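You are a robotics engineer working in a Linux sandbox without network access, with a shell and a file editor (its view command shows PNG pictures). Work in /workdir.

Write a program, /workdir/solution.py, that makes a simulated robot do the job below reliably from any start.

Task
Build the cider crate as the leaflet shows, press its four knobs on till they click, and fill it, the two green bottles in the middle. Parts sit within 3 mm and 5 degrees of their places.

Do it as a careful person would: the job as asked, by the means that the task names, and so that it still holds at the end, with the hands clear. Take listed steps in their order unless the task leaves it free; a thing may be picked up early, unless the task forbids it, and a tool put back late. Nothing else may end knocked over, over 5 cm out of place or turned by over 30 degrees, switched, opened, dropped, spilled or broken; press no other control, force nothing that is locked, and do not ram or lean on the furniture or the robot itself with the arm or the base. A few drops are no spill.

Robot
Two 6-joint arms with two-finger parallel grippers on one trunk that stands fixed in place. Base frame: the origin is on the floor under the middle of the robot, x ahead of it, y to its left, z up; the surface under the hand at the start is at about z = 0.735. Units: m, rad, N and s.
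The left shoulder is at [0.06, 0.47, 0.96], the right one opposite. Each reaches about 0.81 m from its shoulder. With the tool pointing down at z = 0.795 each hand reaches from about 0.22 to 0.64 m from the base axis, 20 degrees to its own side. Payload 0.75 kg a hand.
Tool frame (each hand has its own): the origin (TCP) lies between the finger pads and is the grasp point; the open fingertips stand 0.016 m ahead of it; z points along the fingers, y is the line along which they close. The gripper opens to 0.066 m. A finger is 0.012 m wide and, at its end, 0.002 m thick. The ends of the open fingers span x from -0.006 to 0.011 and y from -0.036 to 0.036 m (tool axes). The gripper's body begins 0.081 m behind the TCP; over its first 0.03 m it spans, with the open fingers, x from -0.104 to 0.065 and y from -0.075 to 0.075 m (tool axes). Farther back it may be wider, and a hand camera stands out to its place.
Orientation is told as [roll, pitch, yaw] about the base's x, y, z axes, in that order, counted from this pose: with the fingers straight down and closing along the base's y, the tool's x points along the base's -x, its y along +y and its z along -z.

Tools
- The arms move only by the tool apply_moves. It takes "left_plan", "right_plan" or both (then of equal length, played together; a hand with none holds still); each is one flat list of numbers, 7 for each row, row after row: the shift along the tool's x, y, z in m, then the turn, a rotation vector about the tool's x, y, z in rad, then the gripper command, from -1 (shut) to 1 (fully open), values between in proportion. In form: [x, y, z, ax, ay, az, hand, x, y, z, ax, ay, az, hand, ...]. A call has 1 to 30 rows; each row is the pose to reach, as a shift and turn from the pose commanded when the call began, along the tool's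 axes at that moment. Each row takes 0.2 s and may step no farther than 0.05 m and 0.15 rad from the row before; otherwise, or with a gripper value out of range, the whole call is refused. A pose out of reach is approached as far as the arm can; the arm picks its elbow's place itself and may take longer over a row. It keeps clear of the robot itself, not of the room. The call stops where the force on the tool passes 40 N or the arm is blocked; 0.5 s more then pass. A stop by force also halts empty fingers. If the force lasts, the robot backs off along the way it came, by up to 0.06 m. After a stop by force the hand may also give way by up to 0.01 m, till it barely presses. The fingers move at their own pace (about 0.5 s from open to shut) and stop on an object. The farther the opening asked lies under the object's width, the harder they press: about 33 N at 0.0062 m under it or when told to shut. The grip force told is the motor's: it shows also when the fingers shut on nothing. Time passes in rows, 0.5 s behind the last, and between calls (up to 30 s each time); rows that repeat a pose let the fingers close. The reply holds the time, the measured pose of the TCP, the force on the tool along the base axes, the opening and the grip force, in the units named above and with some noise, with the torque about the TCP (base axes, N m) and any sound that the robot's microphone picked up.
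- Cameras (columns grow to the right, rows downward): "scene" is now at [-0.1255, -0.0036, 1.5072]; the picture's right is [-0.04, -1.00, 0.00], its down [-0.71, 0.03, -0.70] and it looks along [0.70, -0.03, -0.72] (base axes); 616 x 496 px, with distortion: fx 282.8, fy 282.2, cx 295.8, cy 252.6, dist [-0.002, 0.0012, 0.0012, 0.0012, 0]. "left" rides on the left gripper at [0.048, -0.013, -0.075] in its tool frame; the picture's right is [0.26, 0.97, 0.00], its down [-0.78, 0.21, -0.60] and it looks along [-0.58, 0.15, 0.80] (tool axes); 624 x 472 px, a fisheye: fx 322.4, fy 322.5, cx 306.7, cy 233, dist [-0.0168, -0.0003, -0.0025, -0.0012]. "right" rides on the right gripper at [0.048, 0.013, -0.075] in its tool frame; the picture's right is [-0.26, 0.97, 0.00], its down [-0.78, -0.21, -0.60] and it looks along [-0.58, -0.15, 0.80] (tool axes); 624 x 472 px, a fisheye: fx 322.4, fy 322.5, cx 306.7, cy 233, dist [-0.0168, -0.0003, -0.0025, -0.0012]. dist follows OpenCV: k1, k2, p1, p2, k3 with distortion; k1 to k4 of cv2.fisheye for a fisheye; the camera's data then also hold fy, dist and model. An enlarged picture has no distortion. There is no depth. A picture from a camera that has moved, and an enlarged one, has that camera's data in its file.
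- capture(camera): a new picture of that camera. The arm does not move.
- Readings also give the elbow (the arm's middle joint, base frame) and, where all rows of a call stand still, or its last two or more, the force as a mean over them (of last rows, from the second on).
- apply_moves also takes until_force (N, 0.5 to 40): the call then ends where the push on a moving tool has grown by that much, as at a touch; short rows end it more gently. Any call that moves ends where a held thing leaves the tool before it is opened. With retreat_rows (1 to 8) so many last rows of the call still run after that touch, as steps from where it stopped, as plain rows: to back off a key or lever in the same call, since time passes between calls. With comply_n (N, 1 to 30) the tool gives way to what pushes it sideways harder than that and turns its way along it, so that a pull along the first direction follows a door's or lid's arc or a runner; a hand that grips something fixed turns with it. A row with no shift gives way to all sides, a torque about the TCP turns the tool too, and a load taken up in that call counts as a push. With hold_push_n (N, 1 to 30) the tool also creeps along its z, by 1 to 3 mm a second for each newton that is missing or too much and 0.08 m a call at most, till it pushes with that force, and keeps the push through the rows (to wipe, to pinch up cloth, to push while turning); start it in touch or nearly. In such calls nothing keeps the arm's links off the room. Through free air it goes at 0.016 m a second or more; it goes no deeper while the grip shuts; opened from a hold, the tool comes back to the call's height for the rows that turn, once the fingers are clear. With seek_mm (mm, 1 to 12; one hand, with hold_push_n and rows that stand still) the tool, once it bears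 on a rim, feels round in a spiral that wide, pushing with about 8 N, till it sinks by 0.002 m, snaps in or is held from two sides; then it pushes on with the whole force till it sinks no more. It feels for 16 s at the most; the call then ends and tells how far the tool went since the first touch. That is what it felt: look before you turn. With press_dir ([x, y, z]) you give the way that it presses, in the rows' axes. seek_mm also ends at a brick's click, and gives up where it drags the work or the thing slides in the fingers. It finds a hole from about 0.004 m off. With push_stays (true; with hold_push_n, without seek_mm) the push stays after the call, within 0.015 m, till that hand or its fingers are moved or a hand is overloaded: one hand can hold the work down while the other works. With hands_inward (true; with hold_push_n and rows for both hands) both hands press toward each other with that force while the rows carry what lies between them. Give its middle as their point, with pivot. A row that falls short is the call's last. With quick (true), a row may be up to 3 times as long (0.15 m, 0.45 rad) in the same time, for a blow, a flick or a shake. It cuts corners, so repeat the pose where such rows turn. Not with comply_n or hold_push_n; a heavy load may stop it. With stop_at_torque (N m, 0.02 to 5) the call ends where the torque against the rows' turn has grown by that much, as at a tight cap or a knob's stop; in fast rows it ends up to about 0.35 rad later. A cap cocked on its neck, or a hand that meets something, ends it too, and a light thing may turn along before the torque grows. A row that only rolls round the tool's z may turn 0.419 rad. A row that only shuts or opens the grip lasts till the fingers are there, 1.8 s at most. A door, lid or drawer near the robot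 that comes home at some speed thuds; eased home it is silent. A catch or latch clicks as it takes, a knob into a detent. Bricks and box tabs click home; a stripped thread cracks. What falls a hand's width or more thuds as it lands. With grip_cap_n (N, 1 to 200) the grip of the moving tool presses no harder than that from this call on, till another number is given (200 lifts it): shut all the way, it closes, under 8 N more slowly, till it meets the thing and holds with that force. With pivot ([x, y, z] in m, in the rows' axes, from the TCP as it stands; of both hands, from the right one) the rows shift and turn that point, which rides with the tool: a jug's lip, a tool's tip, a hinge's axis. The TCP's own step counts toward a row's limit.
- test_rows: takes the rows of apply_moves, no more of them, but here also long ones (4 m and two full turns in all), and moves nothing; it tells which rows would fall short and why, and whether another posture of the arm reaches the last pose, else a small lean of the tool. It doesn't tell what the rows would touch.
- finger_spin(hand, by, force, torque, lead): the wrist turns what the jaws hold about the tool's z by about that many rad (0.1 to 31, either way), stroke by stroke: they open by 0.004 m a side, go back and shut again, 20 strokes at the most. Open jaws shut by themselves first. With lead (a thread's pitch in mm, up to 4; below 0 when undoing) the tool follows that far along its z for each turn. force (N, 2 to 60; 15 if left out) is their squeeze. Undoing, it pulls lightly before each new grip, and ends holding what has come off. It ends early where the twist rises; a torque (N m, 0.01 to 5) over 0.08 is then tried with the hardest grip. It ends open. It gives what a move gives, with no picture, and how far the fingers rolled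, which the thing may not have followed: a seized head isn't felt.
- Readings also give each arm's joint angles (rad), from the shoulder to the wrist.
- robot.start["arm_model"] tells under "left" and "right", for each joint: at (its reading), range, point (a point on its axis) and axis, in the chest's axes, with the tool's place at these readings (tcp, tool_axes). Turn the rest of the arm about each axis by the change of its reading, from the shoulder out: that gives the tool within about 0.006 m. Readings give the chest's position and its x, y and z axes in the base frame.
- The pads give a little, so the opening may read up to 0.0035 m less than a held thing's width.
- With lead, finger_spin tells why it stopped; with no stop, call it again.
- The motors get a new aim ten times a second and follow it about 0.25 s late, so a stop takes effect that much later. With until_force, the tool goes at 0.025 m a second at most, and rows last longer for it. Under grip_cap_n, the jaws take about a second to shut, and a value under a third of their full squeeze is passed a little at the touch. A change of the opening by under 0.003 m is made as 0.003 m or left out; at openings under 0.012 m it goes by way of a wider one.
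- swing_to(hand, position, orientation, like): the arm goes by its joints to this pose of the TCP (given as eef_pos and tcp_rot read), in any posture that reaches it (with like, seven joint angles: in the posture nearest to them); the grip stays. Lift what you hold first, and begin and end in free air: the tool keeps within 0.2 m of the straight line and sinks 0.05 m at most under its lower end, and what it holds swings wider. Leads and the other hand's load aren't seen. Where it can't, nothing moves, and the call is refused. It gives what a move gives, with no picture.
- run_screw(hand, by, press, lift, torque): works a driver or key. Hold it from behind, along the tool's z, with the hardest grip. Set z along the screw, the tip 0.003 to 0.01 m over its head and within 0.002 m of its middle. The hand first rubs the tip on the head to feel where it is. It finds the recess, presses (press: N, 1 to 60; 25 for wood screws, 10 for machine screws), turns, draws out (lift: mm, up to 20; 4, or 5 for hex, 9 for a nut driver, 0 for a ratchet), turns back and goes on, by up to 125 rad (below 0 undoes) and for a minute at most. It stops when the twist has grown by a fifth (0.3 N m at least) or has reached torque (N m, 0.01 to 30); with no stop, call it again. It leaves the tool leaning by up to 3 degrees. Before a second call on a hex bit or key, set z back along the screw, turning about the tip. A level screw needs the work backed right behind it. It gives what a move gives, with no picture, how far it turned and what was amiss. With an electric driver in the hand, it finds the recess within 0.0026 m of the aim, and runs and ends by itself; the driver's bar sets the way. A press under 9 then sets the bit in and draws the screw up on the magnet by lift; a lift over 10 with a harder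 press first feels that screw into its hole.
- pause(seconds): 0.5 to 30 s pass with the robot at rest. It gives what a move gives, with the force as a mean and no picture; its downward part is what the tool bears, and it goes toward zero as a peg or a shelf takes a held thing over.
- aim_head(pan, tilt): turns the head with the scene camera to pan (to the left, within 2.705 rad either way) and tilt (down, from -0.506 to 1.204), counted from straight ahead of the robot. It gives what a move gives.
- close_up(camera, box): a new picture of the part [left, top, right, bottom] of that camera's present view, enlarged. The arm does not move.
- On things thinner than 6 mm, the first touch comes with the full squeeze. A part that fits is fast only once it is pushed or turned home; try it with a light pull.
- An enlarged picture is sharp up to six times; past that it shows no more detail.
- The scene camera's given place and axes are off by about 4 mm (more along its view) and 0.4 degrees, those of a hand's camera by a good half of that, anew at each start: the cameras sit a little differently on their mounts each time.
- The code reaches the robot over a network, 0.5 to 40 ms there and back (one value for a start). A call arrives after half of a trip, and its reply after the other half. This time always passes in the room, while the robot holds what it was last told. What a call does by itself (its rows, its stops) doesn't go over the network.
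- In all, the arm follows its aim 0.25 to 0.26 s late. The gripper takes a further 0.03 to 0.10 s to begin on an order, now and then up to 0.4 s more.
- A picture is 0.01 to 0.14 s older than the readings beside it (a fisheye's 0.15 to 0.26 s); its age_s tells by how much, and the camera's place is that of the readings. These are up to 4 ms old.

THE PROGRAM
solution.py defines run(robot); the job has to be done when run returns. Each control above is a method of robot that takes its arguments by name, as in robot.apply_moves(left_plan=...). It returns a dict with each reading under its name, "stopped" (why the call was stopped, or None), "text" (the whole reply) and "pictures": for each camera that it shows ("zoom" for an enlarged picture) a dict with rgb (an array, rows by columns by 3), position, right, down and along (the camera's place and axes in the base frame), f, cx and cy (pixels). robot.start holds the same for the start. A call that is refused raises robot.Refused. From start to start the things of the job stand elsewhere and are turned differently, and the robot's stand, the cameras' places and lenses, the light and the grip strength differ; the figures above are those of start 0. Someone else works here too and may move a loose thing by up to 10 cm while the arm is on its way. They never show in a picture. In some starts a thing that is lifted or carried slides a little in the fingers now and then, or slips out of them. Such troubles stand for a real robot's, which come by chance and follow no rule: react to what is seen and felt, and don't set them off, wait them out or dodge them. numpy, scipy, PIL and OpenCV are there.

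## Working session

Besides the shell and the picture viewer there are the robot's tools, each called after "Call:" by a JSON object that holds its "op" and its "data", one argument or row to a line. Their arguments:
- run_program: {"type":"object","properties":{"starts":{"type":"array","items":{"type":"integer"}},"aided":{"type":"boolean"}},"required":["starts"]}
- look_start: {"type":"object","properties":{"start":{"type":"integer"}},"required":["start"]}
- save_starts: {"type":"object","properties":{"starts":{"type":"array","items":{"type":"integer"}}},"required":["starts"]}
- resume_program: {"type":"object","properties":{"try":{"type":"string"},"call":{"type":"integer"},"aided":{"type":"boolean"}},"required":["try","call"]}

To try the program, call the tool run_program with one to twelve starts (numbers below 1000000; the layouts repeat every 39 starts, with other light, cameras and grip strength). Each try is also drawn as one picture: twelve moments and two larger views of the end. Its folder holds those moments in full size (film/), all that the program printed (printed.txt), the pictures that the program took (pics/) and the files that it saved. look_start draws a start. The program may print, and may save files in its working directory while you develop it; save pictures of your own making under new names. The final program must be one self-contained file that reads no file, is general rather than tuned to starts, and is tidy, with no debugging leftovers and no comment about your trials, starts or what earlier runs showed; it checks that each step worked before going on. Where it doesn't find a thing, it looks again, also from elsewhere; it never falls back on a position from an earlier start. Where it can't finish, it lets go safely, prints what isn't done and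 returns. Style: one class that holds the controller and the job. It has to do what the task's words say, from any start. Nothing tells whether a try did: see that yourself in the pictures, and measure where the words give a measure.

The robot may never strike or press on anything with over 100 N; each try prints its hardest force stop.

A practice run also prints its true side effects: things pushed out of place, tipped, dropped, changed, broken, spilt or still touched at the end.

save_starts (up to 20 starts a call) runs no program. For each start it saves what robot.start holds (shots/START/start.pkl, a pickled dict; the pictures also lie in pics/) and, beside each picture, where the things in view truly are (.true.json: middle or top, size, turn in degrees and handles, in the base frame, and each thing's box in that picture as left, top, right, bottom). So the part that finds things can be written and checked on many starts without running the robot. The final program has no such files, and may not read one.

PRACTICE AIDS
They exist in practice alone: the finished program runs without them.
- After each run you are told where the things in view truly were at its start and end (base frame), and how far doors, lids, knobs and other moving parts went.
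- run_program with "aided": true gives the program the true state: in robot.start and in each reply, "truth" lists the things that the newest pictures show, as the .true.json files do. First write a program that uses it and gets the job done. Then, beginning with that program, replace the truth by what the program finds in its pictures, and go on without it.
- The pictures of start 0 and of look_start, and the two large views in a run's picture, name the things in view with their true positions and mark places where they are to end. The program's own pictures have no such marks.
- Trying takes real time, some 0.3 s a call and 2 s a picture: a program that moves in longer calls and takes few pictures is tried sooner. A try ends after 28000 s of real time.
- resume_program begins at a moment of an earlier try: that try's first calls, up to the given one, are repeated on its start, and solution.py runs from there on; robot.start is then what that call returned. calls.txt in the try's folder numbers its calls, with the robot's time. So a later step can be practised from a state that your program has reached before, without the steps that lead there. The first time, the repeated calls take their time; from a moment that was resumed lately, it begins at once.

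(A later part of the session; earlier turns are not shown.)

```bash
cd /workdir && sed -n 1,560p src/p5_job.py
```

```text
# ---------------------------------------------------------------- the job

ON_TABLE = np.array([1, 1, 0.02, 0.05, 0.05, 8])    # a spread, scaled by that of the position
IN_HAND = np.array([0.001, 0.0006, 0.001, 0.006, 0.007, 0.006])     # along the tool's axes
SLIDING = np.array([0.004, 0.0006, 0.004, 0.01, 0.05, 0.01])
ALONG_PADS = np.array([1, 0, 1, 0, 1, 0])           # the errors that shutting fingers leave as they are
RESTING = np.array([0.002, 0.002, 0.0006, 0.003, 0.003, 0.03])      # along a part's own axes
ASKEW = np.array([0.008, 0.008, 0.008, 0.1, 0.1, 0.1])
TIPS = pose((0.006, 0, 0.016))          # where the shut fingers touch things, in the tool frame
SOUGHT = ("long", "short", "leaflet", "divider", "bottle", "knob")      # in this order
SEATED = 0.003, np.radians(5)           # how far a part may be off its place, and turned
LANDING = [(0.011, None), (0.006, 0.002), (0.003, 0.001)]       # a bottle's last stops over its place
SHOVE = 0.0015                          # how far a bottle goes past its place to turn a divider back
RUB_PUSH = 8                            # N; enough to take a thing along under the fingertips
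PATIENCE = 70                           # moves and fresh looks, at the most
LOOKOUTS = [(0.47, 0.3), (0.44, 0.5), (0.42, 0.12), (0.3, 0.35)]     # on either side of the table


class CrateBuilder:
    """Keeps the model of the table and of both arms, and does the job with it."""

    def __init__(self, robot):
        self.robot = robot
        self.things = []
        self.crate = body_of(SHAPES["crate"], pose(), "crate")
        self.head = self.head_belief = self.lens = self.table = None
        self.station = None                 # where the crate is to stand while it is built
        self.passing = False                # whether it stands there only for the dividers
        self.fresh = False                  # whether nothing has been moved since the last survey
        self.setbacks = 0                   # since the last part went into its place
        self.snapped = False                # whether the knob in hand was heard to go home
        self.room = {site.name: room_in_crate(site.kind, site.pose, site.step) for site in SITES}
        self.arms = {name: self.new_arm(name) for name in HANDS}
        self.note(robot.start)

    def new_arm(self, name):
        start = self.robot.start
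        hand = body_of(None, pose())
        return Record(
            name=name, shoulder=np.add(start["chest position"], start["arm_model"][name]["point"][1]),
            errors=np.zeros(len(ERROR_SPREAD)), doubt=np.diag(ERROR_SPREAD ** 2), last_look=pose(),
            command=None, headings=np.ones(6), trims=np.zeros((2, 6)), failures=[],
            grip=FULL_OPENING, held=None, load=0.0, mount=None, hand=hand,
            links=[body_of(link_shape(UPPER_ARM, 0.045), pose()),
                   body_of(link_shape(FOREARM, 0.036), pose()), hand])

    # ------------------------------------------------------------ moving

    def note(self, reply):
        """Take in the readings of a reply."""
        self.snapped |= "snap" in str(reply.get("heard"))
        for name, arm in self.arms.items():
            axes = Rotation.from_euler("xyz", reply[name + "_tcp_rot"]).as_matrix() @ DOWN
            arm.reading = pose(reply[name + "_eef_pos"], axes)
            arm.joints = joints_of(arm, arm.reading)
            arm.opening = reply[name + "_opening"]
            arm.force = np.array(reply[name + "_contact_force"])
            self.update_links(arm)

    def update_links(self, arm):
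        arm.links[0].pose, arm.links[1].pose, _ = link_poses(arm, arm.joints + arm.errors[:6])
        arm.hand.pose = true_tool(arm, arm.joints, arm.errors)
        arm.hand.shape = hand_shape(round(1000 * arm.opening, 1))
        ride_along(self.things)

    def swing(self, arm, command):
        """Go by the joints to a commanded pose; rows are counted from it afterwards."""
        orientation = Rotation.from_matrix(command[:3, :3] @ DOWN).as_euler("xyz")
        reply = self.robot.swing_to(hand=arm.name, position=command[:3, 3].tolist(),
                                    orientation=orientation.tolist())
        self.note(reply)
        arm.command = arm.reading if reply["stopped"] else command

    def stay(self, arm):
        """Command the arm to where it is; a stop or a pose out of reach leaves its command unknown."""
        self.swing(arm, link_poses(arm, arm.joints + joint_lag(arm, arm.joints[None], 0, arm.load)[0])[2])

    def send(self, arm, commands, **options):
        """Command a series of poses, in as many rows and calls as that takes."""
        poses = [arm.command]
        for command in commands:
            start, step = poses[-1], twist(inverse(poses[-1]) @ command)
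            count = 1 + int(max(length(step[:3]) / 0.045, length(step[3:]) / 0.13))
            poses += [start @ untwist(step * (k + 1) / count) for k in range(count)]
        for first in range(1, len(poses), 22):
            chunk, back = poses[first:first + 22], inverse(arm.command)
            rows = [(*twist(back @ command), 2 * arm.grip / FULL_OPENING - 1) for command in chunk]
            reply = self.robot.apply_moves(**{arm.name + "_plan": np.ravel(rows).tolist()}, **options)
            self.note(reply)
            arm.command = chunk[-1]
            if reply["stopped"]:
                self.stay(arm)
                break
        return reply

    def follow(self, arm, joints, free=True, push=0.0):
        """Take the arm through rows of joint readings, leading each joint by what it will lag.

        In free air, what the joints still miss at the end trims that lead for later moves.
        """
        for _ in range(10):
            rows = slowed(arm, joints) if arm.load > HEAVY else joints
            rows, last, headings = np.vstack([rows, rows[-1], rows[-1]]), arm.joints, []
            for row in rows:
                moving = np.abs(row - last) > 0.0012
                arm.headings = np.where(moving, np.sign(row - last), arm.headings)
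                last = np.where(moving, row, last)
                headings.append(arm.headings)
            headings = np.array(headings)
            if push and len(joints) == 1:
                headings = np.sign(np.round(joint_lag(arm, rows, 0, -push) - joint_lag(arm, rows, 0, 0), 3))
            aims = rows + joint_lag(arm, rows, headings, arm.load - push)
            aims += np.where(headings > 0, arm.trims[1], arm.trims[0])
            aims[:, 2] = np.maximum(aims[:, 2], CRANK + 0.15)
            reply = self.send(arm, link_poses(arm, aims)[2])
            labouring = arm.load > HEAVY and burden(arm, arm.reading, arm.load) > EASY_BURDEN
            if not (reply["stopped"] and labouring and self.holds(arm)):
                break
            joints = joints[length(joints - arm.joints).argmin():]
        if reply["stopped"]:
            raise RuntimeError(f"the {arm.name} arm was stopped: {reply['stopped']}")
        if free and np.abs(joints[-1] - arm.joints).max() > 0.15:
            raise RuntimeError(f"the {arm.name} arm fell short")
        if free:
            gains = 0.6 + 0.25 * np.outer((-1, 1), arm.headings)
            arm.trims = np.clip(arm.trims + gains * (joints[-1] - arm.joints), -0.04, 0.04)
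        return reply

    def move(self, arm, goal, free=True):
        self.follow(arm, joints_for(arm, sweep(arm, arm.hand.pose, goal, 0.012)), free)

    def lower(self, arm, frame, goal, stops, span):
        """Ease a frame on the tool down onto its goal, and return how far above it it ended.

        stops are pairs of a height and of how far off the frame may be there, sideways. With
        None for that, it may be touching something, and is not pulled into line.
        """
        trims = arm.trims
        for height, slack in stops:
            for _ in range(5 if slack else 1):
                self.follow(arm, [gentle_joints(arm, frame, raised(goal, height), span)])
                if not slack:
                    arm.trims = np.clip(arm.trims, trims - 0.005, trims + 0.005)
                here = arm.hand.pose @ frame
                miss = (here - goal)[:3, 3]
                if miss[2] > height + 0.007:
                    arm.trims = trims
                    return miss[2]
                if slack and length(miss[:2]) + span * abs(wrap(yaw_of(here) - yaw_of(goal))) < slack:
                    break
            if slack:
                trims = arm.trims
        arm.trims = trims
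        return miss[2]

    def set_grip(self, arm, opening):
        arm.grip = min(opening, FULL_OPENING)
        self.send(arm, [arm.command])

    def holds(self, arm):
        """Whether the thing that a hand has gripped is still between its fingers."""
        return arm.opening > 0.6 * KIT[arm.held.kind].width

    def other(self, arm):
        return self.arms[HANDS[arm.name == HANDS[0]]]

    def others(self, thing):
        """The things that are neither this one nor riding on it."""
        return [other for other in self.things
                if other is not thing and (thing is None or other.carrier is not thing)]

    def with_riders(self, thing):
        return [thing] + [other for other in self.things if other.carrier is thing]

    def over_crate(self, thing):
        place = carry(inverse(self.crate.pose), thing.pose[:3, 3])
        return thing is not self.crate and not self.crate.carrier and all(np.abs(place[:2]) < self.crate.shape.high[:2])

    def weight(self, thing):
        return sum(KIT[other.kind].weight for other in self.with_riders(thing))

    def route(self, arm, start, goal, thing=None, seat=None):
        """The best way up, across and down between two poses, or None if there is none."""
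        maps = height_maps(self.others(thing))
        load = np.zeros((0, 3)) if thing is None else carry(seat, skin(thing.shape))
        opening = max(arm.opening, arm.grip) if thing is None else KIT[thing.kind].width
        best, least, weight = None, np.inf, 0 if thing is None else self.weight(thing)
        for lift, reach in product((0, 0.02, 0.045, 0.075, 0.11, 0.15, 0.19), (0.575, 0.53, 0.48)):
            level = max(start[2, 3], goal[2, 3]) + lift
            corners = [start, raised(start, level - start[2, 3]), raised(goal, level - goal[2, 3]), goal]
            legs = [sweep(arm, a, b, 0.012) for a, b in zip(corners, corners[1:])]
            path = np.concatenate([legs[0], legs[0][-1:], legs[1], legs[1][-1:], legs[2]])
            limits = [length(wrist_of(arm, end)) - 0.8 * length(path[:, :3, 3] - end[:3, 3]) for end in (start, goal)]
            path = within_reach(arm, path, np.maximum(reach, np.maximum(*limits)))
            gone = [length(path[:, :3, 3] - end[:3, 3]) for end in (start, goal)]
            forced = (np.minimum(*gone) < 0.015) | (np.arange(len(path)) < len(legs[0]))    # no choice there
            strains = np.minimum(strain(arm, path, weight), np.where(gone[0] < 0.04, 3, np.inf))
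            cost = 3 * length(np.diff(path[:, :3, 3], axis=0)).sum() + strains.mean()
            if cost >= least or np.abs(np.diff(joints_for(arm, path), axis=0)).max() > 0.35:
                continue
            points = np.concatenate([arm_points(arm, path, opening), carry(path, load)], 1)
            under_way = np.minimum(*[length(path[:, :2, 3] - end[:2, 3]) for end in (start, goal)])
            points[..., 2] -= np.minimum(0.5 * under_way, 0.014)[:, None]
            cost += np.minimum(crowding(maps, points), np.where(forced, 3, np.inf)).sum()
            if cost < least:
                best, least = path, cost
        return best

    def travel(self, arm, goal):
        path = self.route(arm, arm.hand.pose, goal, arm.held, arm.held and arm.held.seat)
        if path is None:
            raise RuntimeError(f"the {arm.name} arm has no way to {goal[:3, 3].round(3)}")
        self.follow(arm, joints_for(arm, path[::-2][::-1]))

    def rest_pose(self, arm):
        return tool_at(arm.shoulder + (0.2, 0.08 * np.sign(arm.shoulder[1]), 0.08), 0.0)

    def park(self, arm):
        if length(arm.hand.pose[:3, 3] - self.rest_pose(arm)[:3, 3]) > 0.05:
            self.travel(arm, self.rest_pose(arm))

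    # ------------------------------------------------------------ seeing

    def view(self, picture, body, mount):
        built = [thing for thing in self.things if thing.site or thing is self.crate]
        rims = cv2.morphologyEx(height_maps(built)[0], cv2.MORPH_CLOSE, np.ones((31, 31), np.uint8))
        return Record(picture=picture, body=body, mount=mount, things=self.things, rims=rims,
                      image=cv2.GaussianBlur(picture["rgb"].astype(np.float32), (0, 0), 0.7),
                      robot=[link for arm in self.arms.values() for link in arm.links])

    def hand_view(self, arm):
        picture = self.robot.capture(camera=arm.name)["pictures"][arm.name]
        if arm.mount is None:
            arm.mount = inverse(arm.reading) @ camera_pose(picture)
        return self.view(picture, arm.hand, arm.mount)

    def scene_view(self, points):
        """A close-up from the head that takes in these points."""
        pixels = project(self.lens, carry(inverse(self.head.pose), points))
        low, high, whole = pixels.min(0), pixels.max(0), np.array(self.lens["rgb"].shape[1::-1])
        size = whole * np.clip(((high - low + 8) / whole).max(), 1 / 6, 1)
        corner = np.clip((low + high - size) / 2, 0, whole - size)
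        reply = self.robot.close_up(camera="scene", box=[int(v) for v in (*corner, *(corner + size))])
        return self.view(reply["pictures"]["zoom"], self.head, pose())

    def table_views(self):
        return [self.scene_view([(x, y, z) for x, z in ((0.2, TABLE), (0.82, TABLE + 0.18)) for y in band])
                for band in ((0.1, 0.7), (-0.25, 0.3), (-0.7, -0.1))]

    def all_of(self, kind):
        return [thing for thing in self.things if thing.kind == kind]

    def parts(self):
        return [thing for thing in self.things if thing.kind not in ("rack", "leaflet")]

    def forget(self, thing):
        self.things[:] = self.others(thing)

    def settle(self, views, thing, spread, reach=16):
        """Fit one thing on the table, with whatever rides on it, to the views.

        The first thing of all has to tell the errors of the head's camera as well. A slat that
        fits badly is also tried on its other side.
        """
        group = self.with_riders(thing)
        ride_along(group[1:])
        beliefs = [belief(thing, spread * ON_TABLE)] + [self.head_belief] * (len(self.things) == 1)
        fit = fit_poses(views, group, beliefs, (reach,))
        if thing.kind in SLAT_LENGTH and agreement(fit, thing) < 0.75:
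            before = thing.shape, thing.on_edge, thing.pose
            thing.shape, thing.on_edge = SHAPES[thing.kind + " on edge" * (not thing.on_edge)], not thing.on_edge
            other = fit_poses(views, group, beliefs, (reach,))
            if agreement(other, thing) > max(agreement(fit, thing) + 0.15, 0.6):
< truncated lines 276-296 >
...d(thing)]) ** 0.3, thing))
        for _, thing in sorted(found, key=lambda pair: -pair[0]):
            tops = height_maps([other for other in self.things if other.kind != "rack"])[0]
            inside = carry(thing.pose, 0.8 * thing.shape.points)
            if kind in self.missing() and (inside[:, 2] < read_map(tops, inside)).mean() < 0.1:
                self.things.append(thing)
        for thing in self.all_of(kind):
            if not thing.carrier:
                self.settle(views, thing, 0.004)

    def find_crate(self, views):
        """Find the crate by its colour, or else near where it was, with what is built on it."""
        last, group = self.crate.pose, [thing for thing in self.things if thing.carrier is self.crate]
        self.forget(self.crate)
        places = sightings(views, "crate", self.table, 3)
        self.things += [self.crate, *group]
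        shifts = sorted(product(np.arange(-0.12, 0.13, 0.03), repeat=2), key=length)
        for place in places + [shifted(last, (x, y, 0)) for x, y in shifts if group]:
            self.crate.pose = upright(*place[:3, 3], yaw_of(last) + wrap(yaw_of(place) - yaw_of(last), np.pi))
            self.settle(views, self.crate, 0.012, 36)
            if confirmed(self.settle(views, self.crate, 0.003), self.crate):
                return
        self.crate.pose = last
        ride_along(self.things)
        raise RuntimeError("the crate is not to be seen")

    def missing(self):
        return [kind for kind in SOUGHT if len(self.all_of(kind)) < KIT[kind].count]

    def survey(self):
        """Check the whole table from the head, and look for whatever is gone or not yet known."""
        for arm in self.arms.values():
            self.park(arm)
        views = self.table_views()
        for thing in self.parts():
            if not thing.carrier and thing is not self.crate and refuted(self.settle(views, thing, 0.003), thing):
                self.forget(thing)
        crate = self.crate
        if not (self.all_of("crate") and (crate.carrier or confirmed(self.settle(views, crate, 0.003), crate))):
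            self.find_crate(views)
        for kind in (kind for _ in range(3) for kind in self.missing()):
            self.search(views, kind)
            standing = [belief(thing, 0.004 * ON_TABLE) for thing in self.parts() if not thing.carrier]
            fit_poses(views, self.parts(), [self.head_belief, *standing], ())
        self.place_rack()
        self.fresh = True

    def place_rack(self):
        """The rack is known by the two dividers that stand in it."""
        places = [thing.pose for thing in self.all_of("divider") if not thing.carrier]
        if len(places) == 2 and length((places[0] - places[1])[:3, 3]) < 0.06:
            self.things[:] = [thing for thing in self.things if thing.kind != "rack"]
            middle = (places[0] + places[1])[:2, 3] / 2
            self.things.append(body_of(SHAPES["rack"], upright(*middle, TABLE, yaw_of(places[0])), "rack"))

    def look_around(self):
        """Search with the hands' cameras for what the head cannot see."""
        for (x, y), arm in product(LOOKOUTS, sorted(self.arms.values(), key=lambda arm: arm.shoulder[1])):
            if set(self.missing()) - {"leaflet"}:
                self.park(self.other(arm))
                self.travel(arm, tool_at((x, y * np.sign(arm.shoulder[1]), 1.0), 0.0, 0.15))
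                views = self.look(arm).views
                for kind in self.missing():
                    self.search(views, kind)
        for kind in set(self.missing()) - {"leaflet"}:
            raise RuntimeError(f"a {kind} is not to be found")

    def start_up(self):
        """Swing the arms out of the head's sight, find the things and learn the cameras' errors."""
        for arm in self.arms.values():
            self.swing(arm, self.rest_pose(arm))
        self.robot.aim_head(pan=0.0, tilt=0.92)
        self.lens = self.robot.capture(camera="scene")["pictures"]["scene"]
        self.head = body_of(None, camera_pose(self.lens))
        self.head_belief = belief(self.head, (0.004, 0.004, 0.009, 0.007, 0.007, 0.007))
        overview = self.view(self.lens, self.head, pose())
        self.table = table_top(overview)
        self.survey()
        self.table = table_top(overview)
        for arm in self.arms.values():
            self.travel(arm, tool_at(arm.shoulder * (1, 0.75, 1) + (0.26, 0, 0.04), 0.0))
            self.find_mount(arm)
            self.look(arm)
            self.park(arm)

    def find_mount(self, arm):
        """Measure where the camera sits on the hand, from the open fingers in its picture."""
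        view = self.hand_view(arm)
        camera = body_of(None, arm.hand.pose @ arm.mount)
        view.body, view.mount, view.things = camera, pose(), []
        fit_poses([view], [arm.hand], [belief(camera, [0.003] * 3 + [0.004] * 3)], (24, 10))
        arm.mount = inverse(arm.hand.pose) @ camera.pose

    def look(self, arm, beliefs=(), scene=()):
        """Measure the hand, and the things that have beliefs, against all that is in sight.

        The hand's own camera is used, and the head's as well if there are things to aim it at.
        What is seen of the hand corrects the arm's errors, as in a Kalman filter.
        """
        moved = twist(inverse(arm.last_look) @ arm.reading)
        keep = np.exp(-(length(moved[:3]) + 0.2 * length(moved[3:])) / 0.12)
        fading = np.ones(len(arm.errors))
        fading[PASSING] = keep
        arm.errors = arm.errors * fading
        arm.doubt = arm.doubt * np.outer(fading, fading) + np.diag((1 - fading ** 2) * ERROR_SPREAD ** 2)
        arm.last_look = arm.reading
        self.update_links(arm)
        views = [self.hand_view(arm)]
        if scene:
            views.append(self.scene_view(np.vstack([carry(body.pose, body.shape.points) for body in scene])))
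        slopes = error_slopes(arm)
        doubt, before = slopes @ arm.doubt @ slopes.T, arm.hand.pose
        reach = int(np.clip(900 * np.sqrt(np.trace(doubt[3:, 3:])), 18, 50))
        fit = fit_poses(views, [*self.parts(), arm.hand], [belief(arm.hand, doubt), *beliefs], (reach, 12))
        gain = arm.doubt @ slopes.T @ np.linalg.inv(doubt)
        settled = fit.scatter[id(arm.hand)] + np.diag([0.0004] * 3 + [0.002] * 3) ** 2
        arm.errors = arm.errors + gain @ twist(inverse(before) @ arm.hand.pose)
        arm.doubt = arm.doubt + gain @ (settled - doubt) @ gain.T
        for thing in self.things:
            if thing.carrier:
                thing.seat = inverse(thing.carrier.pose) @ thing.pose
        self.update_links(arm)
        return Record(views=views, **vars(fit))

    def check(self, fit, needed):
        """Make sure that a look showed the needed things, and left none of the others in doubt."""
        for thing in self.parts():
            if any(thing is other for other in needed):
                gone = refuted(fit, thing) or not (self.fresh or confirmed(fit, thing))
            else:
                gone = (not self.fresh and not thing.carrier and refuted(fit, thing) and
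                        refuted(self.settle(fit.views, thing, 0.003), thing))
            if gone:
                if not thing.site and thing is not self.crate:
                    self.forget(thing)
                raise RuntimeError(f"a {thing.kind} is not where it was")

    # ------------------------------------------------------------ planning

    def open_sites(self):
        taken = {thing.site for thing in self.things}
        return [site for site in SITES if site.name not in taken]

    def under_way(self):
        """The things that are in a hand, or wait in the crate for the other hand."""
        return [thing for thing in self.things if thing.carrier and not thing.site and thing is not self.crate]

    def loose(self, site):
        """The things that could go to a site; one that is under way comes before all others."""
        def fitting(things):
            return [thing for thing in things if (thing.kind, thing.glass, thing.site) == (site.kind, site.glass, None)]

        return fitting(self.under_way()) or fitting(self.things)

    def free_sites(self):
        """The open sites of the step in hand; those at which a thing is waiting come last."""
        sites = [site for site in self.open_sites() if site.step == self.open_sites()[0].step]
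        waiting = [thing.seat for thing in self.under_way() if thing.carrier is self.crate]
        return [site for site in sites
                if all(length((seat - site.pose)[:2, 3]) > 0.03 for seat in waiting)] or sites

    def next_sites(self):
        """The sites to fill next; for knobs and bottles only the one farthest from them."""
        sites = self.free_sites()
        if sites[0].kind not in ROUND:
            return sites
        stock = np.mean([thing.pose[:3, 3] for thing in self.all_of(sites[0].kind) if not thing.site], 0)
        shoulder = min((arm.shoulder for arm in self.arms.values()), key=lambda point: length(point - stock))
        return [max(sites, key=lambda site: (any(thing.glass == site.glass for thing in self.under_way()),
                                             length((self.crate.pose @ site.pose)[:3, 3] - shoulder)))]

    def effort(self, arm, spec, tools, costs, load, rise, maps):
        """Add to the costs of tool poses their strain, also higher by rise, and their want of room.

        Poses like those at which the arm has had setbacks cost more. Those that are sure to cost
        more than the best may be passed over, and count as impossible.
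        """
        costs = np.broadcast_to(costs, tools.shape[:-2])
        for failure in arm.failures:
            costs = costs + 1.5 * np.exp(-(((tools - failure)[..., :2, :] * (3, 3, 3, 30)) ** 2).sum((-1, -2)))
        order = np.flatnonzero(np.isfinite(costs + stretch(arm, tools, load)))
        poses, result = tools.reshape(-1, 4, 4)[order], np.full(costs.shape, np.inf)
        costs = costs.flat[order] + np.maximum(*[strain(arm, raised(poses, height), load) for height in (0, rise)])
        ranks = np.argsort(costs)[:np.isfinite(costs).sum()]
        for chunk in np.array_split(ranks, 1 + len(ranks) // 180):
            if len(chunk) and costs[chunk[0]] < result.min():
                points = arm_points(arm, poses[chunk], spec.width + FINGER_ROOM)
                result.flat[order[chunk]] = costs[chunk] + crowding(maps, points)
        return result

    def grip_costs(self, thing, places, maps):
        """How hard it is for the better placed hand to grip a thing at each of some places."""
        grips, costs = all_grips(thing.kind)
        return np.array([min(self.effort(arm, KIT[thing.kind], place @ grips, costs, 0.0, 0.04, maps).min()
                             for arm in self.arms.values()) for place in places])

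    def plan(self, thing, goals, rise, penalties=0.0):
        """The ways to bring a thing to one of the goals in a single go; if it is held, in that grip."""
        spec, turns, load = KIT[thing.kind], turns_of(thing.kind), self.weight(thing)
        maps = height_maps(self.others(thing))
        near = height_maps(self.things) if thing is self.crate else maps
        ends = (goals[:, None] @ turns).reshape(-1, 4, 4)
        penalties = np.repeat(np.broadcast_to(penalties, len(goals)), len(turns))
        clear, ways = spec.top - spec.grip + 0.03, []
        for arm in self.arms.values():
            if arm.held is thing:
                grips, costs = inverse(thing.seat)[None], np.zeros(1)
            elif self.other(arm).held is thing:
                continue
            else:
                grips, costs = all_grips(thing.kind)
                tools = thing.pose @ grips
                costs = costs + np.maximum(burden(arm, tools, load) - EASY_BURDEN, 0) * 3
                costs = self.effort(arm, spec, tools, costs, 0.0, clear, near)
                grips, costs = grips[costs.argmin(0), np.arange(grips.shape[1])], costs.min(0)
            grips, costs = grips[np.isfinite(costs)], costs[np.isfinite(costs)]
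            totals = self.effort(arm, spec, ends @ grips[:, None], costs[:, None] + penalties, load,
                                 max(rise, clear), maps)
            ways += [Record(arm=arm, thing=thing, spec=spec, grip=grip, site=None, final=False, rise=rise,
                            goal=ends[total.argmin()], choice=total.argmin() // len(turns), cost=total.min())
                     for grip, total in zip(grips, totals) if np.isfinite(total).any()]
        return ways

    def lift_off(self, arm, thing, tool):
        """The two poses by which a hand gets a thing clear of what is round it, or None.

        Where the shoulder is too weak to lift it, the thing is first slid nearer on the table.
        """
        nearer = within_strength(arm, tool, self.weight(thing))
        slide = (nearer - tool)[:3, 3]
        points = carry(thing.pose, skin(thing.shape)) + np.linspace(0, 1, 5)[:, None, None] * slide
        tops = read_map(height_maps(self.others(thing))[1], points) - points[..., 2]
        if self.over_crate(thing):
            tops[:] = TABLE + next(rims[0] for kind, _, rims, _ in STEPS if kind == thing.kind) - thing.pose[2, 3]
        if length(slide) and tops[1:].max() > 0.003:
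            return None
        return raised(nearer, 0.004 * bool(length(slide))), raised(nearer, max(0.025, tops.max() + HOVER))

    def best_way(self, ways):
        """The cheapest of the ways for which the arm has routes, or None."""
        for way in sorted(ways, key=lambda way: way.cost)[:12]:
            arm, start = way.arm, way.thing.pose @ way.grip
            lifted = [start] if arm.held else self.lift_off(arm, way.thing, start)
            if lifted is None:
                continue
            legs = [(lifted[-1], raised(way.goal @ way.grip, max(way.rise, 0.025)), way.thing, inverse(way.grip))]
            legs += [(arm.hand.pose, raised(start, way.spec.top - way.spec.grip + 0.03))] * (not arm.held)
            if all(self.route(arm, *leg) is not None for leg in legs):
                return way
        return None

    def ways_in(self, things, sites, penalties=None):
        """Ways to bring things straight to one of the sites: to stay, or with penalties only to wait."""
        goals = self.crate.pose @ np.array([site.pose for site in sites])
        ways = [way for thing in things for way in
                self.plan(thing, goals, sites[0].entries[0] + HOVER, 0.0 if penalties is None else penalties)]
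        for way in ways:
            way.site, way.final = sites[way.choice], penalties is None
        return ways

    def onward(self, places, sites):
        """The cost of bringing a thing from each of the places (rows) to each of the sites."""
        frame = self.crate.pose if self.at_station() else self.station
        (grips, costs), load, totals = all_grips(sites[0].kind), KIT[sites[0].kind].weight, []
        for arm in self.arms.values():
```

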